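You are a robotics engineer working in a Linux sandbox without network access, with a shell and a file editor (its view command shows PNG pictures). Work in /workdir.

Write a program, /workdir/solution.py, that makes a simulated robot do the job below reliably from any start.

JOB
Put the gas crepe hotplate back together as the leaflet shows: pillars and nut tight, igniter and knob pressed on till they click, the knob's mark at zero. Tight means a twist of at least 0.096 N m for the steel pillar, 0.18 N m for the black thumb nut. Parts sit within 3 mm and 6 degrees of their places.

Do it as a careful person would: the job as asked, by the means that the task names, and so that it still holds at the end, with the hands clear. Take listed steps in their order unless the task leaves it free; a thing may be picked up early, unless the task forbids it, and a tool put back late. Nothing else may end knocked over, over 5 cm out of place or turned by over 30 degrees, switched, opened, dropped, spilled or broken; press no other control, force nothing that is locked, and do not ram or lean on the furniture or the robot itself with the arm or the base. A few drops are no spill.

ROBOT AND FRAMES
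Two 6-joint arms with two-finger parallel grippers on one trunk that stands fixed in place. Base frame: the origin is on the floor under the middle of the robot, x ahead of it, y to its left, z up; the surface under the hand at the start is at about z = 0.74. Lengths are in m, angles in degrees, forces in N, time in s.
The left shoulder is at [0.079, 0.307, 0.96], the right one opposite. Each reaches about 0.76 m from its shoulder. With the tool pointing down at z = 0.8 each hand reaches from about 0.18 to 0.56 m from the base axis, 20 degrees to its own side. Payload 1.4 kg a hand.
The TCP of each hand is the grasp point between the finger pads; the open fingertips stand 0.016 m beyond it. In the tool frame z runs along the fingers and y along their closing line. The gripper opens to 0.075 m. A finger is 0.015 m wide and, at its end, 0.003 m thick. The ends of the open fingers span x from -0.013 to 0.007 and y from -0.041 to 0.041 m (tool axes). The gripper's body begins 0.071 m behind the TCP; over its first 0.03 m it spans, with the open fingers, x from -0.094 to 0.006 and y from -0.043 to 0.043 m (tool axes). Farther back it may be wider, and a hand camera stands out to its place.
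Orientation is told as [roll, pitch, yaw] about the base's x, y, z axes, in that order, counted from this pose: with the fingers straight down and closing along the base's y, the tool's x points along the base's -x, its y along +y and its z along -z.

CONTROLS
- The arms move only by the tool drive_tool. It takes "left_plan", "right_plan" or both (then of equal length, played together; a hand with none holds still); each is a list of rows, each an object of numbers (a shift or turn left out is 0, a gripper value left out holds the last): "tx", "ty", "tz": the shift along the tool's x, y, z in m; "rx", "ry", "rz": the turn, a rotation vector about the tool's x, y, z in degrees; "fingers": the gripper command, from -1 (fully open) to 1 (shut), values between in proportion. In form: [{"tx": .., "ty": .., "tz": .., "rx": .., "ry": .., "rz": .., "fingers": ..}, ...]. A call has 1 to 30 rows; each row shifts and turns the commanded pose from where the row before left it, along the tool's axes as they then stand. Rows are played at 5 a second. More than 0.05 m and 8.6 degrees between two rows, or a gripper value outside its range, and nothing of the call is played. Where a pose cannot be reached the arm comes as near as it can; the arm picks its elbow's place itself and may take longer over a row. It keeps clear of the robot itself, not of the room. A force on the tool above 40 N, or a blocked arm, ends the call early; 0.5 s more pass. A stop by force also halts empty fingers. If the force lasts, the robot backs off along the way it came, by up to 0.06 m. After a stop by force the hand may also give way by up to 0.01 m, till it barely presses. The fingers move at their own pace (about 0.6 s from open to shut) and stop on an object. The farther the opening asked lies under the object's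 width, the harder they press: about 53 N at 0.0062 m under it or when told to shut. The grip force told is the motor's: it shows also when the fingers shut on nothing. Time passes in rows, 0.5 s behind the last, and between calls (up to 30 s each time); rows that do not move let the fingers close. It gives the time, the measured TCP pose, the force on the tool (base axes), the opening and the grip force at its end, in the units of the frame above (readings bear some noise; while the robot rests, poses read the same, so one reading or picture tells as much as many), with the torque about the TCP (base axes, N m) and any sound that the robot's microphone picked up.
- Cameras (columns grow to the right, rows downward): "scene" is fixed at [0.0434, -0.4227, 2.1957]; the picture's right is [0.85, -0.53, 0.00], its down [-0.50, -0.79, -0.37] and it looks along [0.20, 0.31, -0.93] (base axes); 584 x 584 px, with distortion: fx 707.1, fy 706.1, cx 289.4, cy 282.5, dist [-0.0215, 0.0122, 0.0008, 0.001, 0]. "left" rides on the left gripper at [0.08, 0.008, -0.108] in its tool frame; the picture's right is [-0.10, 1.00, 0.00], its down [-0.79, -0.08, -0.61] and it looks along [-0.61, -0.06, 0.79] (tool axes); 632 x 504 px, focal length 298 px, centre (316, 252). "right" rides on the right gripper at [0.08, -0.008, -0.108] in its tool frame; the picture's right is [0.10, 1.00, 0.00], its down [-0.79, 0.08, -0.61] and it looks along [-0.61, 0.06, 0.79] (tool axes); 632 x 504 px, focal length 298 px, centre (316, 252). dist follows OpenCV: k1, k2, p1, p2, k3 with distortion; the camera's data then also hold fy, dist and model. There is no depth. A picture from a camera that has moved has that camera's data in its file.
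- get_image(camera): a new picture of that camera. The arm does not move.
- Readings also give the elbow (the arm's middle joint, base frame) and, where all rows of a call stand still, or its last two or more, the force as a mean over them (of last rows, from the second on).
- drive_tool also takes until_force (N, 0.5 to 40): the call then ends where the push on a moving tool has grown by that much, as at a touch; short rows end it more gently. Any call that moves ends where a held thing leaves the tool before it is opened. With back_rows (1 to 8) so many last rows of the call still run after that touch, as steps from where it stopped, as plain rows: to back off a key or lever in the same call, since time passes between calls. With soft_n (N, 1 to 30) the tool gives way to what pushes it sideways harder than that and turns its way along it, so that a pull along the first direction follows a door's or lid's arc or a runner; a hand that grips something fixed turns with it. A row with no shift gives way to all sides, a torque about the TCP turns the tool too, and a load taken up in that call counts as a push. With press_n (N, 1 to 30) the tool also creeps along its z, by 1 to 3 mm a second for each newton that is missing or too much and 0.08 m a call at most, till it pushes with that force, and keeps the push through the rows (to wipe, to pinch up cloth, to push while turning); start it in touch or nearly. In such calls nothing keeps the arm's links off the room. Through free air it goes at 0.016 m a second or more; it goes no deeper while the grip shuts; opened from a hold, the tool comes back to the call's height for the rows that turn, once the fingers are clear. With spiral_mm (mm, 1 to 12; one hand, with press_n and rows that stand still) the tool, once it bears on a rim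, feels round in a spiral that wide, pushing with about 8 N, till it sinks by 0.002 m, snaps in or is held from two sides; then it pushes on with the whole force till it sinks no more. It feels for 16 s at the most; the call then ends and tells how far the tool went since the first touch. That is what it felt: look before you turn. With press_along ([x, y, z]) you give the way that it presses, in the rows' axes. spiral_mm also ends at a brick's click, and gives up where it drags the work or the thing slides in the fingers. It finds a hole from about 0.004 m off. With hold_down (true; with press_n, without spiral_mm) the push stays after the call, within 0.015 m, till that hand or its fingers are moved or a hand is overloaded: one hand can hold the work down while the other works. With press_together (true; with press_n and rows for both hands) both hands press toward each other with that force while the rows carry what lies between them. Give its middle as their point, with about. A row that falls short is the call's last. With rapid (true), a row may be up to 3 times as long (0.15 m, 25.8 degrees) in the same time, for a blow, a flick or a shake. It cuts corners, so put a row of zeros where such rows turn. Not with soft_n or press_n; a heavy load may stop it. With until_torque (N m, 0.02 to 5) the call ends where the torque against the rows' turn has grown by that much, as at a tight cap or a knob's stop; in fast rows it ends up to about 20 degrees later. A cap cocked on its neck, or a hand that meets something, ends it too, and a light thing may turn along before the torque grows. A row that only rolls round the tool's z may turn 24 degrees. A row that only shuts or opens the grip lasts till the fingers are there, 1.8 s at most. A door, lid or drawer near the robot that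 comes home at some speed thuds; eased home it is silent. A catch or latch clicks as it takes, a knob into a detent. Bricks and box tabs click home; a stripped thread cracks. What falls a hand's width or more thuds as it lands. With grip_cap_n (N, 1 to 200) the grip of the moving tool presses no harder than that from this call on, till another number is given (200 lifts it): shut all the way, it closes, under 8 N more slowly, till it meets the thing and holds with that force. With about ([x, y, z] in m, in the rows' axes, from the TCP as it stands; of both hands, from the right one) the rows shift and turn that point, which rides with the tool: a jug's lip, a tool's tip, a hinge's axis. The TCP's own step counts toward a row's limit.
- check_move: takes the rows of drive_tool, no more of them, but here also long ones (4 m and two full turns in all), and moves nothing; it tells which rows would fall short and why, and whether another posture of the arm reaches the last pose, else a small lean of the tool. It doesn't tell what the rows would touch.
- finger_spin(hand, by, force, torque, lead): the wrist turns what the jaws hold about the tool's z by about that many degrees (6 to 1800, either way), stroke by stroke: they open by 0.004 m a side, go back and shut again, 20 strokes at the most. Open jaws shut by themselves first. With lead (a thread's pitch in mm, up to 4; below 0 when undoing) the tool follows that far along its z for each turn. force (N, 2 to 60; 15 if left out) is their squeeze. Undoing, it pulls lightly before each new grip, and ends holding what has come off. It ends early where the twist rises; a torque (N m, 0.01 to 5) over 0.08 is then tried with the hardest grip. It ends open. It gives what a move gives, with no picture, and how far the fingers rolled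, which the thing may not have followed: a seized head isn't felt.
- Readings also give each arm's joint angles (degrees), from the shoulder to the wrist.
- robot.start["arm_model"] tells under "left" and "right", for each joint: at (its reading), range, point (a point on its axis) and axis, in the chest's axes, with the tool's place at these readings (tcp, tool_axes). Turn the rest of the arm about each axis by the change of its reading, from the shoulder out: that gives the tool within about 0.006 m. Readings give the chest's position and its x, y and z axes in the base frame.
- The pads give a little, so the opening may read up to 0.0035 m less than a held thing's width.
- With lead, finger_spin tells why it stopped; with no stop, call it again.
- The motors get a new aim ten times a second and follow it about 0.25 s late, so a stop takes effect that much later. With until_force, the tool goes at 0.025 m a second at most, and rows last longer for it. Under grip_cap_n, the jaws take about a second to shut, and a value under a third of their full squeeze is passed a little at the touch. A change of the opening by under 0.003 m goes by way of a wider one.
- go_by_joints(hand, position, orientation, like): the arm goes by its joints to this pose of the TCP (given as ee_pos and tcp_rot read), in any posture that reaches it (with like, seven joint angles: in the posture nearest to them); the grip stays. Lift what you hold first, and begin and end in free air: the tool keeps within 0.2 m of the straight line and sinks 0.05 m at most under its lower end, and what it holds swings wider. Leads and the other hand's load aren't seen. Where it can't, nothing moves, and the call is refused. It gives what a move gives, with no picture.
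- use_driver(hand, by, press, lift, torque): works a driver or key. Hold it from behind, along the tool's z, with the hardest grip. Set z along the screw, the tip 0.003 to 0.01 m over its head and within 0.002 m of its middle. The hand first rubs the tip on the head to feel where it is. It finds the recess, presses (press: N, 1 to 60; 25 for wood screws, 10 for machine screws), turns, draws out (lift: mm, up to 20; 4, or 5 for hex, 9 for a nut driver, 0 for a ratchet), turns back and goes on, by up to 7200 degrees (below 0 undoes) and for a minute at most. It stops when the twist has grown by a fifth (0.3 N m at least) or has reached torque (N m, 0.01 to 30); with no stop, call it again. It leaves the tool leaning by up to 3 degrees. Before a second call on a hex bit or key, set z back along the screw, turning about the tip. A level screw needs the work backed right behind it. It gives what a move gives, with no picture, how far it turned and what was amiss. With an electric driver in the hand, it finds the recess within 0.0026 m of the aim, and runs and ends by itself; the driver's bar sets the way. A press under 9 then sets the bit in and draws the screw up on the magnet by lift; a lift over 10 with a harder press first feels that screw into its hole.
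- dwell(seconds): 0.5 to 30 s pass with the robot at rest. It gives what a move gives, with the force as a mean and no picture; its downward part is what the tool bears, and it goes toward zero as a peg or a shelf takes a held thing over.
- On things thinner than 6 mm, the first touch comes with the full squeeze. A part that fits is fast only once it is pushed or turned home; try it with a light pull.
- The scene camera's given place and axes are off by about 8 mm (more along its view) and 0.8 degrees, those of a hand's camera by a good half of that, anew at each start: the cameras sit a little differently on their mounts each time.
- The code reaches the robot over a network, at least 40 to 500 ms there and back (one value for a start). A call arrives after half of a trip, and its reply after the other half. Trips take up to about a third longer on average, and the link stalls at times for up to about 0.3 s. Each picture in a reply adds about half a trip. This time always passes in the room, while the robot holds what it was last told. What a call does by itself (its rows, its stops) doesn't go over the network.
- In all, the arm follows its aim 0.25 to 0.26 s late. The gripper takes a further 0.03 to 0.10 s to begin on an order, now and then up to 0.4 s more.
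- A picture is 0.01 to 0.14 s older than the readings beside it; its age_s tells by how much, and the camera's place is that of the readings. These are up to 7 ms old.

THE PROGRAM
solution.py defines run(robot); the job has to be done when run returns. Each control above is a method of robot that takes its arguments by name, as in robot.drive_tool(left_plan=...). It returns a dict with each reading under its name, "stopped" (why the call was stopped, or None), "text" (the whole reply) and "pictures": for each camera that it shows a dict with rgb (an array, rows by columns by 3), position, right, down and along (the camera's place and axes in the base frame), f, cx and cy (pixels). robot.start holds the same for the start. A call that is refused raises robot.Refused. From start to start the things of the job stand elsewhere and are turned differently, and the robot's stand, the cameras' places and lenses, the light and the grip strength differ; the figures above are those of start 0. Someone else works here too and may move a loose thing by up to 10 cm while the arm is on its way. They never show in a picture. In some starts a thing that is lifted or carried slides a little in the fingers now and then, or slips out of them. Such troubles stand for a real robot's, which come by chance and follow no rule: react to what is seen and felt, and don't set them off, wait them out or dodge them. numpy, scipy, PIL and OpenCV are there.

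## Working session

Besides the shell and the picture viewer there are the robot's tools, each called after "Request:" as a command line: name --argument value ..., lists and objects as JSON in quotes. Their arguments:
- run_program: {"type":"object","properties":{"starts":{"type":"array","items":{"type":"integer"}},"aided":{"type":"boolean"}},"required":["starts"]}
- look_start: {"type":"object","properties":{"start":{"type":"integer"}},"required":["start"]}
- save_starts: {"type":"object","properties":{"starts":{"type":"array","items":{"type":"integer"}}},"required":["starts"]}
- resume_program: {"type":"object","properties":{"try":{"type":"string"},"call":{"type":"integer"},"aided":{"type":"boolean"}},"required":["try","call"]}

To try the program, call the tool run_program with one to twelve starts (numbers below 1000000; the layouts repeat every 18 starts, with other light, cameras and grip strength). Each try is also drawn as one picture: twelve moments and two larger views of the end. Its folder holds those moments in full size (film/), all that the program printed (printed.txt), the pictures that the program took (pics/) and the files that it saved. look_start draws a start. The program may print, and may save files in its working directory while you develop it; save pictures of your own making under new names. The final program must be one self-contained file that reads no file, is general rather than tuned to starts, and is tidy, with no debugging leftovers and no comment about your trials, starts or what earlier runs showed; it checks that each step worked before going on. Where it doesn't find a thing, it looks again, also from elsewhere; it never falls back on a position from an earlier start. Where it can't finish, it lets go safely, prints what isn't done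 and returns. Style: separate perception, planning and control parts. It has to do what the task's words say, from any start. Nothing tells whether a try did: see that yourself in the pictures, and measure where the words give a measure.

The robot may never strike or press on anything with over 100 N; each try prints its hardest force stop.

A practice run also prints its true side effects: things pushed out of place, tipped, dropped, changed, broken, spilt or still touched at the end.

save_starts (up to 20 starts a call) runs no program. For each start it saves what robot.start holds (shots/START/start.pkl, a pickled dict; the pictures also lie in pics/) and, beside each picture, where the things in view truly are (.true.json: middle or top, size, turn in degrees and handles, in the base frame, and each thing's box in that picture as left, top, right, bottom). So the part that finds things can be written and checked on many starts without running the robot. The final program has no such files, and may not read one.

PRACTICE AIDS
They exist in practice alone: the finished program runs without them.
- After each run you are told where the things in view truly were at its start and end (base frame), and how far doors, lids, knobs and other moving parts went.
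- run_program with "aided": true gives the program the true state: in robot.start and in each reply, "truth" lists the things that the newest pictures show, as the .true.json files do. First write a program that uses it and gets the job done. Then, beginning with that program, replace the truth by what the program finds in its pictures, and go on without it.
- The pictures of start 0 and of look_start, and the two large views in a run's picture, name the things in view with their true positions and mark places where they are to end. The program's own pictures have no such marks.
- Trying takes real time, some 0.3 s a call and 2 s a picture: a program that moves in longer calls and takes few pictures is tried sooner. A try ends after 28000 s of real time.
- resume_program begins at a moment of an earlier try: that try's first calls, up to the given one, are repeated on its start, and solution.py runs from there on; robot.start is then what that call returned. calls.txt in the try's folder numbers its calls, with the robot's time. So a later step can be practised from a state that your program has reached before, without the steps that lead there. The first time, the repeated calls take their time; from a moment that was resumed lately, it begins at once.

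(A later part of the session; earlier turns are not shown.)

```bash
cd /workdir; cat src/d_calib.py src/e_parts.py
```

```text
# ======================================================================================
# Perception: calibration of arms and cameras, and the pose of the hotplate's body
# ======================================================================================

NOMINAL_TABLE = 0.74
ARM_SPREAD = [0.7, 0.4, 0.5, 2.2, 2.2, 2.5, 6.0, 3.0, 0.2, 0.2]
MOUNT_SPREAD = [4.0, 3.0, 5.0, 0.4, 0.4, 0.3]
PICTURE_SPREAD = np.array([0.55, 0.6, 0.4, 0.11, 0.11, 0.12])


class Calibration:
    """Least-squares estimate of each arm's errors and camera mount, of the table's
    height, and of the body's place. The body gets new unknowns whenever it may have moved.
    Lengths in the state are in mm, angles in degrees."""

    SLOT = {"left": 0, "right": 16}
    TABLE = 32

    def __init__(self):
        self.x = np.zeros(33)
        self.terms = []
        self.covariance = None
        self.body_slot = None
        self.bare = True
        spread = np.r_[ARM_SPREAD, MOUNT_SPREAD, ARM_SPREAD, MOUNT_SPREAD, 2.0]
        self.add(np.arange(33), lambda x: x / spread)

    def add(self, slots, residual):
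        self.terms.append(SimpleNamespace(slots=np.asarray(slots), residual=residual, J=None, r=None))
        self.solve()

    def solve(self, afresh=False):
        """One Gauss-Newton step; terms keep their linearisation unless afresh."""
        H, b = np.zeros((len(self.x),) * 2), np.zeros(len(self.x))
        for term in self.terms:
            x = self.x[term.slots]
            if term.J is None or afresh:
                r = term.residual(x)
                term.J = np.stack([(term.residual(x + d) - r) / 0.01 for d in np.eye(len(x)) * 0.01], 1)
                term.r = r - term.J @ x
            H[np.ix_(term.slots, term.slots)] += term.J.T @ term.J
            b[term.slots] += term.J.T @ term.r
        self.covariance = np.linalg.inv(H)
        self.x = -self.covariance @ b

    def arm_state(self, hand):
        return self.x[self.SLOT[hand]:self.SLOT[hand] + 16]

    def linkage(self, hand, drift=Pose()):
        return Linkage(hand, self.arm_state(hand)[:10], drift)

    def mount(self, hand):
        return MOUNT[hand].nudged(self.arm_state(hand)[10:])

    @property
    def table(self):
        return NOMINAL_TABLE + self.x[self.TABLE] / 1000

    @staticmethod
    def body_pose(table, place):
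        return Pose([place[0] / 1000, place[1] / 1000, NOMINAL_TABLE + table / 1000], rot_z(place[2]))

    @property
    def body(self):
        return self.body_pose(self.x[self.TABLE], self.x[self.body_slot:self.body_slot + 3])

    def put_body(self, pose, shift, turn):
        """The body now stands near this pose, within shift mm and turn degrees."""
        mean = np.array([pose.p[0] * 1000, pose.p[1] * 1000, pose.yaw])
        self.body_slot = len(self.x)
        self.x = np.r_[self.x, mean]
        self.add(self.body_slot + np.arange(3), lambda x: (x - mean) / [shift, shift, turn])

    def loosen_body(self, shift, turn):
        """The body may have been nudged by about shift mm and turn degrees."""
        old, self.body_slot = self.body_slot, len(self.x)
        self.x = np.r_[self.x, self.x[old:old + 3]]
        self.add(np.r_[old:old + 3, self.body_slot:self.body_slot + 3],
                 lambda x: (x[3:] - x[:3]) / [shift, shift, turn])

    def place_view(self, view):
        """Gives the view its calibrated camera pose and masks the gripper."""
        view.mount = self.mount(view.hand)
        view.camera = self.linkage(view.hand).pose(view.q) @ view.mount
        view.clear[:] = 1
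        cover_gripper(view, view.mount)
        return view

    def learn_mount(self, views):
        """Measures where the camera sits from the fingers' outline in views of one empty hand."""
        hand = views[0].hand
        for view in views:
            view.clear[:] = 1
        sights = [(view, lambda eye, w=view.opening: finger_outline(w), lambda x: MOUNT[hand].nudged(x).inv())
                  for view in views]
        guesses = [[x, y, z, 0, 0, 0] for x, y, z in itertools.product((-4, 4), (-3, 3), (-6, 6))]
        fits = [fit_edges(sights[:2], guess, 0, MOUNT_SPREAD, (16, 10, 6, 4, 2)) for guess in guesses]
        x, information, agree, count = fit_edges(sights, max(fits, key=lambda f: f[2])[0], 0, MOUNT_SPREAD, (4, 3, 2))
        if agree > 0.6 * count:
            weights = self.weights(information, np.array([0.6, 0.4, 0.6, 0.3, 0.3, 0.2]))
            self.add(self.SLOT[hand] + np.arange(10, 16), lambda mount: weights @ (mount - x))
        for view in views:
            self.place_view(view)
        return agree > 0.6 * count

    @staticmethod
    def weights(information, noise):
        covariance = np.linalg.inv(information + np.eye(6) * 1e-4) + np.diag(noise ** 2)
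        return np.linalg.cholesky(np.linalg.inv(covariance)).T

    def view_slots(self, hand):
        return np.r_[self.SLOT[hand]:self.SLOT[hand] + 16, self.TABLE, self.body_slot:self.body_slot + 3]

    def camera_on_body(self, hand, q, x):
        """The camera in the body's frame, drawn back to the stated TCP so that turns pivot there."""
        camera = Linkage(hand, x[:10]).pose(q) @ MOUNT[hand].nudged(x[10:16])
        return self.body_pose(x[16], x[17:]).inv() @ camera @ MOUNT[hand].inv()

    def expectation(self, view):
        """Where the view's camera should be on the body, and the covariance of that."""
        slots = self.view_slots(view.hand)
        x = self.x[slots]
        expected = self.camera_on_body(view.hand, view.q, x)
        J = np.stack([self.camera_on_body(view.hand, view.q, x + d).minus(expected) / 0.01
                      for d in np.eye(len(x)) * 0.01], 1)
        return expected, J @ self.covariance[np.ix_(slots, slots)] @ J.T + np.diag(PICTURE_SPREAD ** 2)

    def sight_body(self, view, learn=True, slack=0.0):
        """Fits the body in a view and corrects the view's camera pose. Tells whether it fitted.

        Slack is an extra uncertainty, in mm and half as many degrees, as under a load."""
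        hand = view.hand
        expected, covariance = self.expectation(view)
        root = np.linalg.cholesky(covariance + np.diag([1, 1, 1, 0.25, 0.25, 0.25]) * slack ** 2)

        def place(z):
            return (expected.nudged(root @ z) @ MOUNT[hand]).inv()

        def pan(eye):
            return pan_outline(eye, self.bare)

        def whole(eye):
            return pan(eye) + box_outline(eye)

        z, unit_spread = np.zeros(6), np.full(6, 1.5)
        rim = rim_outline().points[::10]
        doubt = max(np.abs(view.pixels(place(d).apply(rim)) - view.pixels(place(z).apply(rim))).mean() for d in np.eye(6))
        if doubt > 2.0:
            z = self.search_body(view, place, pan, doubt)
        z, information, agree, count = fit_edges([(view, whole, place)], z, 0, unit_spread, (4, 3, 2, 2), 0.5)
        if agree < max(25 if self.bare else 13, 0.45 * count) or length(z) > 7:
            return False
        measured = expected.nudged(root @ z)
        if learn:
            inverse_root = np.linalg.inv(root)
            weights = self.weights(inverse_root.T @ information @ inverse_root, PICTURE_SPREAD)
            q = view.q
            self.add(self.view_slots(hand), lambda x: weights @ self.camera_on_body(hand, q, x).minus(measured))
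        view.camera = self.body @ measured @ MOUNT[hand]
        return True

    @staticmethod
    def search_body(view, place, pan, doubt):
        """A wide search: first the round pan, then its turn from the red box."""
        guesses = np.random.default_rng(0).normal(size=(int(np.clip(doubt ** 2 * 6, 100, 2500)), 6)) * 1.3
        eye = place(np.zeros(6)).inv().p
        width = 4 if doubt > 6 else 2
        scores = placement_scores(view, pan(eye) + box_outline(eye), [place(z) for z in guesses], width)
        reaches = (12, 8, 5, 3) if doubt > 6 else (6, 4, 3)
        fits = [fit_edges([(view, pan, place)], guesses[i], 0, np.full(6, 1.5), reaches) for i in np.argsort(-scores)[:4]]
        z, information = max(fits, key=lambda f: f[2] - 0.2 * f[0] @ f[0])[:2]
        loosest = np.linalg.eigh(information)[1][:, 0]
        turns = [z + loosest * (t - z @ loosest) for t in np.linspace(-4, 4, 81)]
        box = box_outline(place(z).inv().p)
        scores = placement_scores(view, box, [place(t) for t in turns], 1.5) - np.linspace(-4, 4, 81) ** 2 * 0.004
        return turns[int(np.argmax(scores))]

# ======================================================================================
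# Perception: the parts' shapes and their places on the body
# ======================================================================================

def corner_distance(*gaps):
    """Signed distance to a solid, from the signed gaps along its perpendicular directions."""
    return np.sqrt(sum(np.maximum(gap, 0) ** 2 for gap in gaps)) + np.minimum(np.maximum.reduce(gaps), 0)


class Drum:
    """An upright cylinder, or a tube if it has a bore."""

    def __init__(self, radius, low, high, centre=(0.0, 0.0), bore=None):
        self.radius, self.low, self.high, self.centre, self.bore = radius, low, high, np.array(centre[:2]), bore
        self.extent = length(self.centre) + radius
        self.corners = np.array([bearing(a) * radius + [*self.centre, z] for a in range(0, 360, 15) for z in (low, high)])

    def distance(self, points):
        r = np.hypot(points[..., 0] - self.centre[0], points[..., 1] - self.centre[1])
        across = r - self.radius if self.bore is None else np.maximum(r - self.radius, self.bore - r)
        return corner_distance(across, np.maximum(self.low - points[..., 2], points[..., 2] - self.high))


class Block:
    """A box between two corners, turned about the frame's origin."""

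    def __init__(self, first, second, R=np.eye(3)):
        self.middle, self.half, self.R = np.add(first, second) / 2, np.abs(np.subtract(first, second)) / 2, R
        self.corners = np.array(list(itertools.product(*zip(first, second)))) @ R.T
        self.high, self.extent = self.corners[:, 2].max(), np.linalg.norm(self.corners[:, :2], axis=1).max()

    def distance(self, points):
        return corner_distance(*np.moveaxis(np.abs(points @ self.R - self.middle) - self.half, -1, 0))


def lathe_outline(profile, eye, style, spacing, face=None):
    """Silhouette of a convex turned shape; with a face style, also the near edge of its end face."""
    toward, away = heading(eye), length(eye[:2])
    corners = [(0.0, profile[0][1]), *profile, (0.0, profile[-1][1])]
    halves, parts = [], []

    def arc(radius, z, first, last, edge):
        count = round(math.radians(abs(last - first)) * radius / spacing)
        return circle(radius, z, edge, count, toward + first, toward + last)

    for (r0, z0), (r1, z1) in zip(corners, corners[1:]):
        cosine = (r0 * (z1 - z0) - (r0 - r1) * (eye[2] - z0)) / max((z1 - z0) * away, 1e-12)
        halves.append(math.degrees(math.acos(min(1.0, max(-1.0, cosine)))))
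        if abs(cosine) < 1:
            count = round(min(math.hypot(r1 - r0, z1 - z0) / spacing, 12))
            parts += [segment(n * r0 + UP * z0, n * r1 + UP * z1, n * (z1 - z0) + UP * (r0 - r1), style, count)
                      for n in (bearing(toward - halves[-1]), bearing(toward + halves[-1]))]
    for (radius, z), below, above in zip(profile, halves, halves[1:]):
        parts += [arc(radius, z, below, above, style), arc(radius, z, -above, -below, style)]
    if face is not None and halves[-1] == 180:
        parts.append(arc(*profile[-1], -min(halves[-2], 80), min(halves[-2], 80), face))
    return joined(parts)


def hidden_by(solids, points, eye):
    """Which points lie behind these solids, seen from the eye."""
    along = points + unit(eye - points) * np.r_[0.0015, 0.003, np.arange(0.005, 0.13, 0.004)][:, None, None]
    return np.any([(solid.distance(along) < -0.0004).any(0) for solid in solids], 0)


def millimetres(*pairs):
    return [(r / 1000, z / 1000) for r, z in pairs]


class Kind:
    """A kind of thing. Its frame stands in the middle of its foot, z along its axis.

    Repeat is the turn after which it looks the same, or 0 if it is round."""

    def __init__(self, name, solids, repeat=0, **facts):
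        self.name, self.solids, self.repeat = name, solids, repeat
        self.radius, self.height = max(s.extent for s in solids), max(s.high for s in solids)
        self.__dict__.update(facts)


class Turned(Kind):
    """A small round part, given by its profile."""

    def __init__(self, name, profile, paint, style, face=None, extra=(), **facts):
        self.profile, self.style, self.face = millimetres(*profile), style, face
        self.body_height = self.profile[-1][1]
        super().__init__(name, [Drum(max(r for r, _ in self.profile), 0.0, self.body_height), *extra],
                         paint=paint, level=self.body_height - 0.003, **facts)

    def outline(self, eye):
        return lathe_outline(self.profile, eye, self.style, self.radius / 5, self.face)


def shield_outline(eye):
    toward = heading(eye)
    parts = [circle(0.080, 0.0175, BLUE_EDGE, 40, toward + 75, toward + 285), circle(0.0068, 0.003, BLUE_HOLE, 12),
             circle(0.0795, 0.0175, ANY_EDGE, 20, toward - 60, toward + 60), circle(0.077, 0.0036, ANY_EDGE, 16, toward + 130, toward + 230)]
    if length(eye[:2]) > 0.08 + 0.25 * eye[2]:
        parts.append(circle(0.076, 0.0005, BLUE_EDGE, 16, toward - 45, toward + 45))
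    return joined(parts)


NOZZLE_CIRCLE, HUB_RADIUS, HUB_TOP, BOSS_TOP, SPIGOT_TOP = 0.059, 0.018, 0.018, 0.012, 0.021
NOZZLES = [bearing(a) * NOZZLE_CIRCLE for a in range(0, 360, 60)]


def burner_outline(eye):
    parts = [circle(HUB_RADIUS, HUB_TOP, ANY_EDGE, 24), polygon([n[:2] * 0.115 for n in NOZZLES], HUB_TOP, DARK_EDGE, 2)]
    for nozzle in NOZZLES:
        spoke = Pose(nozzle, rot_z(heading(nozzle)))
        seen_from = spoke.inv().apply(eye)
        parts.append(lathe_outline([(0.012, 0.0), (0.012, BOSS_TOP)], seen_from, GREY_EDGE, 0.005, ANY_EDGE).moved(spoke))
        parts.append(circle(0.0053, SPIGOT_TOP, ANY_EDGE, 6).moved(spoke))
        for y in (-0.0058, 0.0058):
            z = 0.001 if seen_from[1] / y > 1 else 0.0095
            parts.append(segment((-0.038, y, z), (-0.014, y, z), (0, y, 0), GREY_EDGE, 4).moved(spoke))
    outline = joined(parts)
    return outline.where(~hidden_by(BURNER.solids, outline.points, eye))


PLATE_RADIUS, PLATE_TOP, HANDLE_LEG = 0.1202, 0.009, 0.0217
HANDLES = [Pose(R=rot_z(turn)) @ Pose([0.0, 0.1218, 0.0408], rot_x(-10.5)) for turn in (0, 180)]


def handles_outline(eye):
    rods = [((-0.015, 0, 0), (0.015, 0, 0))] + [((x, 0, -0.006), (x, 0, -0.03)) for x in (-HANDLE_LEG, HANDLE_LEG)]
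    return joined([rod(eye, *handle.apply(ends), 0.0027, ANY_EDGE, 6) for handle in HANDLES for ends in rods])


def plate_outline(eye):
    return lathe_outline([(PLATE_RADIUS, 0.0), (PLATE_RADIUS, PLATE_TOP)], eye, DARK_EDGE, 0.007) + handles_outline(eye)


BOARD_TOP = 0.012


def board_outline(eye):
    return polygon([(-0.028, -0.1), (0.028, -0.1), (0.028, 0.1), (-0.028, 0.1)], BOARD_TOP, ANY_EDGE, 14)


def leaflet_outline(eye):
    sides = [segment((0.003, y, 0.005), (0.04, y, 0.073), (0, y, 0), GREY_EDGE, 10) for y in (-0.209, 0.209)]
    return joined([segment((-0.002, -0.2, 0.0), (-0.002, 0.2, 0.0), (-1, 0, 0), GREY_EDGE, 40), *sides])


def mark_outline(eye):
    return polygon([(0.0021, -0.002), (0.0159, -0.002), (0.0159, 0.002), (0.0021, 0.002)], 0.0223, BRIGHT_EDGE, 7).where(
        np.r_[0:7, 14:21, 24])


def knob_outline(eye):
    return Turned.outline(KNOB, eye) + mark_outline(eye)


def ends_outline(kind, eye):
    """What tells the two ends of a long part apart: the taper of its top and the hole in its foot."""
    outline = lathe_outline(kind.profile, eye, ANY_EDGE, 0.001)
    outline = outline.where(np.abs(outline.points[:, 2] - kind.body_height / 2) > kind.body_height / 2 - 0.0045)
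    if -eye[2] > 0.3 * length(eye):
        outline += circle(0.0033, 0.0, ANY_EDGE, 20)
    return outline + flanks(eye, 0.0009, 0.053, 0.059, ANY_EDGE, 8) if kind is IGNITER else outline


def igniter_outline(eye):
    return Turned.outline(IGNITER, eye) + flanks(eye, 0.0009, 0.054, 0.059, ANY_EDGE, 2)


PILLAR = Turned("steel pillar", [(8.2, 0), (8.8, 1), (8.85, 64), (7, 68)], "white", ANY_EDGE, GREY_EDGE)
IGNITER = Turned("white igniter", [(8, 0), (8, 48), (4.5, 52)], "white", ANY_EDGE, extra=[Drum(0.001, 0.052, 0.059)],
                 outline=igniter_outline)
SLEEVE = Turned("copper sleeve", [(12, 0), (12.4, 1), (12.4, 19), (11.5, 20)], "copper", RED_EDGE)
NUT = Turned("black thumb nut", [(10.3, 0), (13.4, 5.8), (13.5, 16)], "glossy black", DARK_EDGE)
CAP = Turned("brass flame cap", [(12.6, 0.7), (12.75, 13.4), (11.1, 15.8)], "brass", BRASS_EDGE, BRIGHT_EDGE)
KNOB = Turned("gas knob", [(17.8, 0), (16.7, 20.7), (15.5, 22)], "glossy black", DARK_EDGE, repeat=360, outline=knob_outline)
POST = Turned("centre post", [(6, 0), (6, 40)], "brass", BRASS_EDGE)
SHIELD = Kind("blue drip shield", [Drum(0.08, 0.0, 0.018, bore=0.078), Drum(0.078, 0.0, 0.002)],
              paint="blue", level=0.001, outline=shield_outline)
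BURNER = Kind("star burner", [Drum(HUB_RADIUS, 0.0, HUB_TOP)]
              + [Block((-0.05, -0.0058, 0.001), (0.05, 0.0058, 0.0098), rot_z(yaw)) for yaw in (0, 60, 120)]
              + [Drum(0.012, 0.0, BOSS_TOP, n) for n in NOZZLES] + [Drum(0.0057, 0.0, SPIGOT_TOP, n) for n in NOZZLES],
              repeat=60, paint="grey", level=0.008, outline=burner_outline)
PLATE = Kind("baking plate", [Drum(PLATE_RADIUS, 0.0, PLATE_TOP)]
             + [Block((-0.025, 0.112, 0.0), (0.025, 0.126, 0.044), rot_z(yaw)) for yaw in (0, 180)],
             repeat=180, paint="black", level=0.006, outline=plate_outline)
BOARD = Kind("peg board", [Block((-0.028, -0.1, 0.0), (0.028, 0.1, BOARD_TOP)), Block((-0.004, -0.08, 0.0), (0.004, 0.08, 0.021))],
             repeat=180, paint="beech", level=0.011, outline=board_outline)
LEAFLET = Kind("leaflet", [Block((0.0, -0.21, 0.0), (0.012, 0.21, 0.3), rot_y(29))],
               repeat=360, paint="grey", level=0.003, outline=leaflet_outline)
BODY = Kind("hotplate body", [Drum(PAN_RADIUS, 0.0, PAN_RIM, bore=PAN_WALL), Drum(PAN_RADIUS, 0.0, PAN_FLOOR),
                              Drum(0.006, PAN_FLOOR, HEX_TOP), Drum(0.003, HEX_TOP, POST_TOP),
                              Block((-BOX_FRONT, -BOX_HALF_WIDTH, 0.0), (-0.11, BOX_HALF_WIDTH, BOX_TOP)),
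                              Drum(0.0035, BOX_TOP, SPINDLE_TOP, SPINDLE)]
            + [Drum(0.004, PAN_FLOOR, PIN_TOP, bearing(a) * STUD_CIRCLE) for a in (*STUD_HEADINGS, PIN_HEADING)], repeat=360)


class Thing:
    """A thing of some kind at a pose in the base frame."""

    def __init__(self, kind, pose):
        self.kind, self.pose = kind, pose
        self.seat, self.fast, self.screwed = None, False, 0.0

    @property
    def middle(self):
        return self.pose.apply(UP * self.kind.height / 2)

    def distance(self, points):
        local = self.pose.inv().apply(points)
        return np.min([solid.distance(local) for solid in self.kind.solids], 0)

    def blot_out(self, view):
        """Marks the thing's place in a view as hidden."""
        for solid in self.kind.solids:
            corners = (view.camera.inv() @ self.pose).apply(solid.corners)
            if corners[:, 2].min() > 0.01:
                view.cover(corners, 3)

    def reversed(self):
        """The same thing end for end."""
        return Thing(self.kind, self.pose @ Pose(UP * self.kind.body_height, rot_x(180)))


# Where the parts sit, in the body's frame.
SEATS = {PILLAR: [Pose(bearing(a) * STUD_CIRCLE + UP * PAN_FLOOR) for a in STUD_HEADINGS],
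         IGNITER: [Pose(bearing(PIN_HEADING) * STUD_CIRCLE + UP * PAN_FLOOR)],
         SHIELD: [Pose(UP * PAN_FLOOR)], SLEEVE: [Pose(UP * 0.0435)], BURNER: [Pose(UP * 0.0635, rot_z(30))], NUT: [Pose(UP * 0.082)],
         CAP: [Pose(bearing(a) * NOZZLE_CIRCLE + UP * 0.0755) for a in (30, -30, 90, -90, 150, -150)],
         PLATE: [Pose(UP * 0.101)], KNOB: [Pose([*SPINDLE, BOX_TOP], rot_z(180))]}
```

```bash
cd /workdir; cat src/f_find.py src/m_motion.py
```

```text
# ======================================================================================
# Perception: finding things on the table
# ======================================================================================

CELL = 0.002
STANDING, LYING = (6, 6, 1, 0.2, 0.2, 4), (8, 8, 3, 8, 8, 10)
LEAST_MERIT = 0.27


def ramp(x, start, end):
    return np.clip((x - start) / (end - start), 0, 1)


def tints(view):
    """Logarithms of brightness, of green to red and of blue to red."""
    logs = np.log(cv2.GaussianBlur(view.rgb, (0, 0), 0.8) + 6)
    return np.stack([logs.mean(-1), logs[..., 1] - logs[..., 0], logs[..., 2] - logs[..., 0]], -1)


def wood_tint(views):
    """The usual tint of the table in one camera's pictures."""
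    samples = np.concatenate([tints(view)[view.clear > 0][::40] for view in views])
    return np.median(samples[(samples[:, 2] < -0.25) & (samples[:, 2] > -1.0) & (samples[:, 1] > -0.35)], 0)


def dye(view, wood):
    """Gives the view a map, 0 to 255, of each paint; the table's wood is the yardstick."""
    light, green, blue = np.moveaxis(tints(view) - wood.astype(np.float32), -1, 0)
    woody = ramp(np.abs(blue), 0.3, 0.15) * ramp(np.abs(green), 0.2, 0.1)
    table = (woody > 0.9) & (view.clear > 0)
    if table.sum() > 20000:
        light = light - np.clip(np.median(light[table]), -0.3, 0.3)
    grey = ramp(blue, 0.1, 0.25) * ramp(blue, 0.95, 0.75) * ramp(green, -0.12, 0.0)
    paints = {"wood": woody, "beech": woody * ramp(green, -0.01, -0.05) * ramp(light, -0.3, 0.0), "grey": grey,
              "black": grey * ramp(light, -0.15, -0.5), "glossy black": grey * ramp(light, 0.4, -0.45),
              "white": grey * ramp(light, -0.55, -0.25),
              "brass": ramp(blue, -0.2, -0.45) * ramp(green, -0.35, -0.2), "copper": ramp(green, -0.2, -0.35),
              "blue": ramp(blue, 0.65, 0.9)}
    view.paints = {name: np.uint8(share * 255) for name, share in paints.items()}
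    return view


def unhidden(outline, pose, eye, others):
    """The part of an outline, in the frame of this pose, that the other things leave in sight."""
    for other in others:
        there = other.pose.inv() @ pose
        outline = outline.where(~hidden_by(other.kind.solids, there.apply(outline.points), there.apply(eye)))
    return outline


def fit_thing(thing, views, spread, reaches=(5, 3, 2), others=(), pivot=None):
    """Lays a thing's outline on the edges in the views. The spread is that of its shift (mm) and turn (degrees)
    about its middle, or about a pivot and along the pivot's axes.

    Returns the thing in its new pose, the share of its outline that lies on edges, and how many samples were in sight."""
    pivot = pivot or Pose(thing.middle)
    from_pivot = pivot.inv() @ thing.pose

    def moved(x):
        return pivot @ Pose().nudged(x) @ from_pivot

    def outline(eye):
        return unhidden(thing.kind.outline(eye), thing.pose, eye, others)

    sights = [(view, outline, lambda x, camera=view.camera.inv(): camera @ moved(x)) for view in views]
    x, _, agree, count = fit_edges(sights, np.zeros(6), 0, spread, reaches)
    return Thing(thing.kind, moved(x)), agree / max(count, 1), count


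def seek_thing(thing, view, spread, others=(), pivot=None):
    """As fit_thing in one view, for a thing that may be far off: it also starts from the best of many guesses."""
    pivot = pivot or Pose(thing.middle)
    nudges = np.random.default_rng(0).normal(size=(400, 6)) * spread * 1.5
    guesses = [pivot @ Pose().nudged(x) @ pivot.inv() @ thing.pose for x in nudges]
    outline = thing.kind.outline(thing.pose.inv().apply(view.camera.p))
    scores = placement_scores(view, outline, [view.camera.inv() @ pose for pose in guesses], 3)
    fits = [fit_thing(Thing(thing.kind, pose), [view], spread, (9, 5, 3, 2), others, pivot)
            for pose in [thing.pose] + [guesses[k] for k in np.argsort(-scores)[:4]]]
    return max(fits, key=lambda fit: fit[1] + 0.1 * (fit is fits[0]))


def best_views(views, thing, count):
    """The views that show the thing from nearest and highest."""
    points = thing.pose.apply(thing.kind.outline(np.array([0.1, 0.0, 0.3])).points)

    def worth(view):
        offset = view.camera.p - thing.pose.p
        return view.shows(view.project(points)).mean() * offset[2] / length(offset) ** 2

    ranked = sorted(((worth(view), k) for k, view in enumerate(views)), reverse=True)[:count]
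    return [views[k] for value, k in ranked if value > max(0.3 * ranked[0][0], 0.5)]


def turn_thing(thing, views):
    """The plate or the knob, turned so that its handles or its mark lie on theirs in the views."""
    outline, step, full = (handles_outline, 2, 14) if thing.kind is PLATE else (mark_outline, 6, 100)

    def score(pose):
        return sum(placement_scores(view, outline(pose.inv().apply(view.camera.p)), [view.camera.inv() @ pose], 2, full=full)[0]
                   for view in views)

    return Thing(thing.kind, max((thing.pose @ Pose(R=rot_z(turn)) for turn in range(0, thing.kind.repeat, step)), key=score))


def orient_thing(thing, views, others):
    """A lying part, fitted anew and with its foot at the right end. One that fell beside the peg board has its foot there."""
    def evidence(guess):
        total = 0.0
        for view in views:
            pose = fit_thing(guess, [view], (1.5, 1.5, 1.5, 1, 1, 1), (3, 2), others)[0].pose
            eye, to_camera = pose.inv().apply(view.camera.p), view.camera.inv() @ pose
            edges = Edges(view, unhidden(ends_outline(thing.kind, eye), pose, eye, others), to_camera, 2)
            total += (edges.support(to_camera, 0.6) - 0.5 * len(edges.weight)) * (0.2 / length(eye)) ** 2
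        return total

    def toppled(guess):
        return any(other.kind is BOARD and other.distance(guess.pose.p) < 0.008 for other in others)

    thing = fit_thing(thing, views, LYING, (9, 5, 3, 2), others)[0]
    guesses = [fit_thing(end, views, LYING, (5, 3, 2), others)[0] for end in (thing, thing.reversed())]
    dbg("ends", [evidence(guess) for guess in guesses], [toppled(guess) for guess in guesses], guesses[0].middle * 1000, guesses[0].pose.R[:, 2])  #DBG
    return max(guesses, key=lambda guess: evidence(guess) + 12 * toppled(guess))


def stances(kind, table):
    """The ways in which a thing may rest over the origin: poses, and the level at which it shows best."""
    turns = {BURNER: range(0, 60, 6), BOARD: range(0, 180, 4), LEAFLET: range(-30, 31, 2)}.get(kind, [0])
    found = [([Pose(UP * table, rot_z(turn)) for turn in turns], table + kind.level)]
    if kind in (PILLAR, IGNITER):
        found.append(([Pose(UP * (table + BOARD_TOP))], table + BOARD_TOP + kind.level))
        lying = Pose([-kind.body_height / 2, 0, table + 0.011], rot_y(90))
        found.append(([Pose(R=rot_z(turn)) @ lying for turn in range(0, 180, 12)], table + 0.014))
    return found


def clash(first, second):
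    """Whether two things could not both be where they are."""
    if first.kind.radius > second.kind.radius:
        first, second = second, first
    if second.kind in (BOARD, PLATE):
        return first.pose.tilt < 45 and second.distance(first.pose.raised(0.003).p) < -0.001
    axis = first.pose.apply(np.outer(np.linspace(0.15, 0.85, 6) * first.kind.height, UP))
    return second.distance(axis).min() < min(0.6 * first.kind.radius, 0.01)


def depth_within(border, point):
    return cv2.pointPolygonTest(border, (float(point[0]), float(point[1])), True)


class Chart:
    """Maps of a part of the table from above, put together from several views."""

    def __init__(self, views, table, middle, reach, known, border=None):
        self.views, self.table, self.known, self.maps = views, table, [], {}
        self.corner = np.asarray(middle[:2]) - reach
        self.shape = tuple(int(2 * r / CELL) for r in reach)
        x, y = (np.float32(self.corner[k] + CELL * np.arange(self.shape[k])) for k in range(2))
        self.points = np.stack(np.broadcast_arrays(x[:, None], y[None], np.float32(0)), -1)
        self.clear, self.weights = [view.clear * np.uint8(255) for view in views], []
        for view in views:
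            offset = self.points + np.float32(UP * table - view.camera.p)
            square = np.einsum("ijk,ijk->ij", offset, offset)
            ahead = offset @ np.float32(view.camera.R[:, 2]) > 0.08
            self.weights.append(np.float32((view.camera.p[2] - table) / 255) / square * (square < 0.3) * ahead)
        self.wood = self.level("wood", table)
        self.border = self.table_border() if border is None else border
        for thing in known:
            self.learn(thing)

    def table_border(self):
        """The outline round the large stretches of wood."""
        wood = cv2.morphologyEx(np.uint8(self.wood > 0.5), cv2.MORPH_OPEN, np.ones((15, 15), np.uint8))
        _, labels, stats, _ = cv2.connectedComponentsWithStats(wood)
        large = (labels > 0) & (stats[labels, cv2.CC_STAT_AREA] > 0.25 * stats[1:, cv2.CC_STAT_AREA].max())
        return cv2.convexHull(self.points[large][:, :2].copy())

    def learn(self, thing):
        """Takes a thing as known; a tall one is blotted out of the views."""
        self.known.append(thing)
        hull = {BODY: np.r_[circle(PAN_RADIUS, 0.0, ANY_EDGE, 30).points, circle(PAN_RADIUS, PAN_RIM, ANY_EDGE, 30).points],
                LEAFLET: np.array(list(itertools.product([0], np.linspace(-0.21, 0.21, 15), np.linspace(0, 0.3, 15)))) @ rot_y(29).T}
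        if thing.kind in hull:
            for view, clear in zip(self.views, self.clear):
                seen = view.camera.inv().apply(thing.pose.apply(hull[thing.kind]))
                if (seen[:, 2] > 0.03).any():
                    cv2.fillConvexPoly(clear, cv2.convexHull(np.int32(view.pixels(seen[seen[:, 2] > 0.03]))), 0)
            self.maps = {}

    def level(self, paint, z):
        """The mean share of a paint, over the views, on the level plane at height z."""
        if (paint, z) not in self.maps:
            total = np.zeros(self.shape + (2,), np.float32) + np.float32([0, 0.3])
            for view, clear, weight in zip(self.views, self.clear, self.weights):
                lens = np.array([[view.f, 0, view.centre[0]], [0, view.f, view.centre[1]], [0, 0, 1]])
                grid = np.c_[[0, CELL, 0], [CELL, 0, 0], np.r_[self.corner, z] - view.camera.p]
                total += weight[..., None] * cv2.warpPerspective(
                    np.dstack([view.paints[paint] & clear, clear]), lens @ view.camera.R.T @ grid, self.shape[::-1],
                    flags=cv2.INTER_LINEAR | cv2.WARP_INVERSE_MAP)
            self.maps[paint, z] = total[..., 0] / total[..., 1]
        return self.maps[paint, z]

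    def match(self, kind, pose, z):
        """For each cell: how much more of its paint a thing there has than its surroundings, which must be wood in part."""
        half = int((kind.radius + (kind.height / 2 if pose.tilt > 45 else 0) + 0.014) / CELL)
        steps = np.arange(-half, half + 1) * CELL
        inside = np.uint8(Thing(kind, pose).distance(np.stack(np.broadcast_arrays(steps[:, None], steps[None], z), -1)) < 0)
        away = cv2.distanceTransform(1 - inside, cv2.DIST_L2, 3) * CELL
        inside, ring = (np.float32(mask / mask.sum()) for mask in (inside, (away > 0.004) & (away < 0.012)))
        contrast = cv2.filter2D(self.level(kind.paint, z), -1, inside - ring, borderType=cv2.BORDER_CONSTANT)
        return contrast * (cv2.filter2D(self.wood, -1, ring, borderType=cv2.BORDER_CONSTANT) > 0.2)

    def seeds(self, kind, count):
        """Likely poses of things of a kind, each with its contrast."""
        for poses, z in stances(kind, self.table):
            matches = np.array([self.match(kind, pose, z) for pose in poses])
            score, left = matches.max(0), count
            while left and score.max() > 0.15:
                cell = np.unravel_index(np.argmax(score), self.shape)
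                seed = Thing(kind, poses[int(np.argmax(matches[:, cell[0], cell[1]]))].shifted(self.points[cell]))
                if self.possible(seed):
                    left -= 1
                    yield seed, float(score[cell])
                cv2.circle(score, (int(cell[1]), int(cell[0])), int(np.clip(kind.radius, 0.016, 0.05) / CELL), 0, -1)

    def possible(self, thing):
        if depth_within(self.border, thing.middle) < -0.004:
            return False
        on_board = thing.pose.tilt < 45 and thing.pose.p[2] > self.table + BOARD_TOP / 2
        if on_board and not any(other.kind is BOARD and other.distance(thing.pose.p) < 0.005 for other in self.known):
            return False
        return not any(clash(thing, other) for other in self.known if other.kind is not BOARD or not on_board)

    def candidates(self, kind, count):
        """Fitted things of a kind with their merits."""
        found = []
        for seed, contrast in self.seeds(kind, count):
            views, lying, seed_height = best_views(self.views, seed, 5), seed.pose.tilt > 45, seed.pose.p[2]
            if not views:
                continue
            if kind in (PLATE, KNOB):
                seed = turn_thing(fit_thing(seed, views, STANDING, (14, 9, 5) if kind is PLATE else (5, 3))[0], views)
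            ends = [seed, seed.reversed()] if kind is IGNITER and lying else [seed]
            reaches = (5, 3, 2) if isinstance(kind, Turned) else (14, 9, 5, 3, 2)
            thing, share, _ = max((fit_thing(end, views, LYING if lying else STANDING, reaches) for end in ends), key=lambda fit: fit[1])
            if not lying:
                thing.pose = Pose([*thing.pose.p[:2], seed_height], rot_z(thing.pose.yaw))
            thing.merit = share * math.sqrt(contrast) * min(1.0, 0.5 + 0.2 * len(views))
            if thing.merit > LEAST_MERIT:
                found.append(thing)
        return found

    def find(self, wanted):
        """The best set of things that do not clash; wanted lists a kind as often as it is missing."""
        found = []
        for paint in dict.fromkeys((kind.paint, isinstance(kind, Turned) or kind) for kind in wanted):
            kinds = [kind for kind in wanted if (kind.paint, isinstance(kind, Turned) or kind) == paint]
            pool = [thing for kind in dict.fromkeys(kinds) for thing in self.candidates(kind, len(kinds) + 2)]
            pool.sort(key=lambda thing: -thing.merit)
            for thing in max((best_set([first] + pool, kinds) for first in pool), default=[],
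                             key=lambda things: sum(thing.merit - 0.2 for thing in things)):
                self.learn(thing)
                found.append(thing)
        return found


def best_set(pool, kinds):
    """Takes things in their order, as long as their kind is wanted and they do not clash."""
    chosen = []
    for thing in pool:
        if sum(other.kind is thing.kind for other in chosen) < kinds.count(thing.kind) and not any(clash(thing, other) for other in chosen):
            chosen.append(thing)
    return chosen
# ======================================================================================
# Control: moving the arms
# ======================================================================================

ROW_SHIFT, ROW_TURN, ROWS_PER_CALL = 0.045, 8.0, 30
ROW_KEYS = ("tx", "ty", "tz", "rx", "ry", "rz")
STIFFNESS = np.radians([80.0, 80.0, 80.0, 10.0, 10.0, 10.0])
DITHER = np.array([0.3, 0.8, -0.7, 0.6, 0.6, 0.5])


class Setback(Exception):
    """A step did not work out; it may be tried again."""


def fingers_for(opening):
    return float(np.clip(1 - 2 * opening / MAX_OPENING, -1, 1))


def strain(hand, q, force, point):
    """How far beyond q the joints must aim to exert a force at a point (tool frame), in degrees."""
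    here = forward(hand, q).apply(point)
    levers = np.array([forward(hand, q + d).apply(point) - here for d in np.eye(6) * 0.01]) / math.radians(0.01)
    return levers @ force / STIFFNESS


class Arm:
    """One arm. All poses given to it and told by it are true ones, corrected by the calibration.

    The joints stick within a few tenths of a degree of their aim. A fading dither leaves them in
    the middle of that play, where the readings also tell where the aim is."""

    def __init__(self, robot, hand, calibration):
        self.robot, self.hand, self.calibration = robot, hand, calibration
        self.load, self.drift, self.sounds = None, Pose(), ""
        self.absorb(robot.start)
        self.aim = self.q

    def absorb(self, reply):
        self.reply = reply
        self.q = inverse(self.hand, read_pose(reply, self.hand))
        self.opening = reply[self.hand + "_width"]
        self.sounds += str(reply.get("heard", ""))
        return reply

    @property
    def linkage(self):
        return self.calibration.linkage(self.hand, self.drift)

    @property
    def pose(self):
        return self.linkage.pose(self.q)

    @property
    def aimed_pose(self):
        return self.linkage.pose(2 * self.aim - self.loaded(self.aim))

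    def rows(self, joints, shift=ROW_SHIFT, turn=ROW_TURN):
        """Rows that lead the aim through these joint angles; the aim is taken to follow them."""
        rows = []
        for goal in joints:
            for count in itertools.count(1):
                chain = [forward(self.hand, self.aim + (goal - self.aim) * k / count) for k in range(count + 1)]
                steps = [a.inv() @ b for a, b in zip(chain, chain[1:])]
                if all(length(step.p) <= shift and length(vec_of(step.R)) <= turn for step in steps):
                    break
            rows += [dict(zip(ROW_KEYS, map(float, np.r_[step.p, vec_of(step.R)]))) for step in steps]
            self.aim = goal
        return rows

    def play(self, rows, **options):
        for first in range(0, len(rows), ROWS_PER_CALL):
            plan = {self.hand + "_plan": rows[first:first + ROWS_PER_CALL]}
            if self.absorb(self.robot.drive_tool(**plan, **options))["stopped"]:
                self.aim = self.q
                raise Setback(f"the {self.hand} arm stopped: {self.reply['stopped']}")

    def joints(self, poses):
        linkage = self.linkage
        return [self.loaded(linkage.joints(pose)) for pose in poses]

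    def loaded(self, q):
        return q if self.load is None else q + strain(self.hand, q, *self.load)

    def move(self, *poses, opening=None, shift=ROW_SHIFT, turn=ROW_TURN, rest=0, **options):
        rows = self.rows(self.joints(poses), shift, turn) + [{} for _ in range(rest)]
        if opening is not None:
            rows[0]["fingers"] = fingers_for(opening)
        self.play(rows, **options)

    def line(self, goal, step=0.02):
        start = self.aimed_pose
        count = max(1, math.ceil(length(goal.p - start.p) / step))
        return [start.blend(goal, (k + 1) / count) for k in range(count)]

    @staticmethod
    def dither(q):
        """The nearer the elbow is to straight, the less shoulder and elbow may shake without it reading as a force."""
        share = np.clip((q[2] - FOREARM_BEND) / 34, 0.3, 1)
        return DITHER * [1, share, share, 1, 1, 1]

    def settle(self, *poses, within=0.9, tries=3, shake=1.0, opening=None, **pace):
        """Moves in free air through these poses and brings the tool exactly to the last."""
        joints = self.joints(poses)
        for attempt in range(tries):
            dither = self.dither(joints[-1]) * shake
            fading = [joints[-1] + dither * size * (-1) ** k for k, size in enumerate(np.linspace(1, 0.25, 8))]
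            rows = self.rows(joints, **pace) + self.rows(fading + joints[-1:])
            if opening is not None:
                rows[0]["fingers"], opening = fingers_for(opening), None
            self.play(rows)
            self.aim, joints = self.aim + (self.loaded(self.q) - self.aim) * (0.6 if attempt else 0.9), joints[-1:]
            if length(poses[-1].minus(self.pose) * [1, 1, 0.4, 1, 1, 0.5]) < within:
                break

    def creep(self, *poses, shake=0.6, rest=0, **options):
        """A slow move through close poses; a steady dither keeps the joints from sticking."""
        joints = self.joints(poses)
        shaken = [q + self.dither(q) * shake * (-1) ** k for k, q in enumerate(joints)]
        self.play(self.rows(shaken + joints[-1:]) + [{} for _ in range(rest)], **options)

    def turn(self, *poses, torque):
        """Turns what the fingers hold through these poses, or till it resists."""
        try:
            self.move(*poses, until_torque=torque)
        except Setback:
            dbg("turn stop", self.reply["stopped"][:90])  #DBG
            if self.opening < 0.003:
                raise

    def twist(self, point):
        """The torque on the tool about the upright through a point."""
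        force, moment = (np.array(self.reply[self.hand + key]) for key in ("_wrist_force", "_moment"))
        return float((moment + np.cross(self.pose.p - point, force))[2])

    def relax(self):
        """Takes all strain off the tool where it is."""
        self.load = None
        self.play(self.rows([self.q], shift=0.004))

    def grip(self, force):
        self.play([{"fingers": 1.0}], grip_cap_n=force)

    def open(self, opening):
        self.play([{"fingers": fingers_for(opening)}])

    def picture(self):
        reply = self.robot.get_image(camera=self.hand)
        self.sounds += str(reply.get("heard", ""))
        view = self.calibration.place_view(View(reply["pictures"][self.hand], self.hand, self.opening))
        view.camera = self.drift @ view.camera
        return view
```

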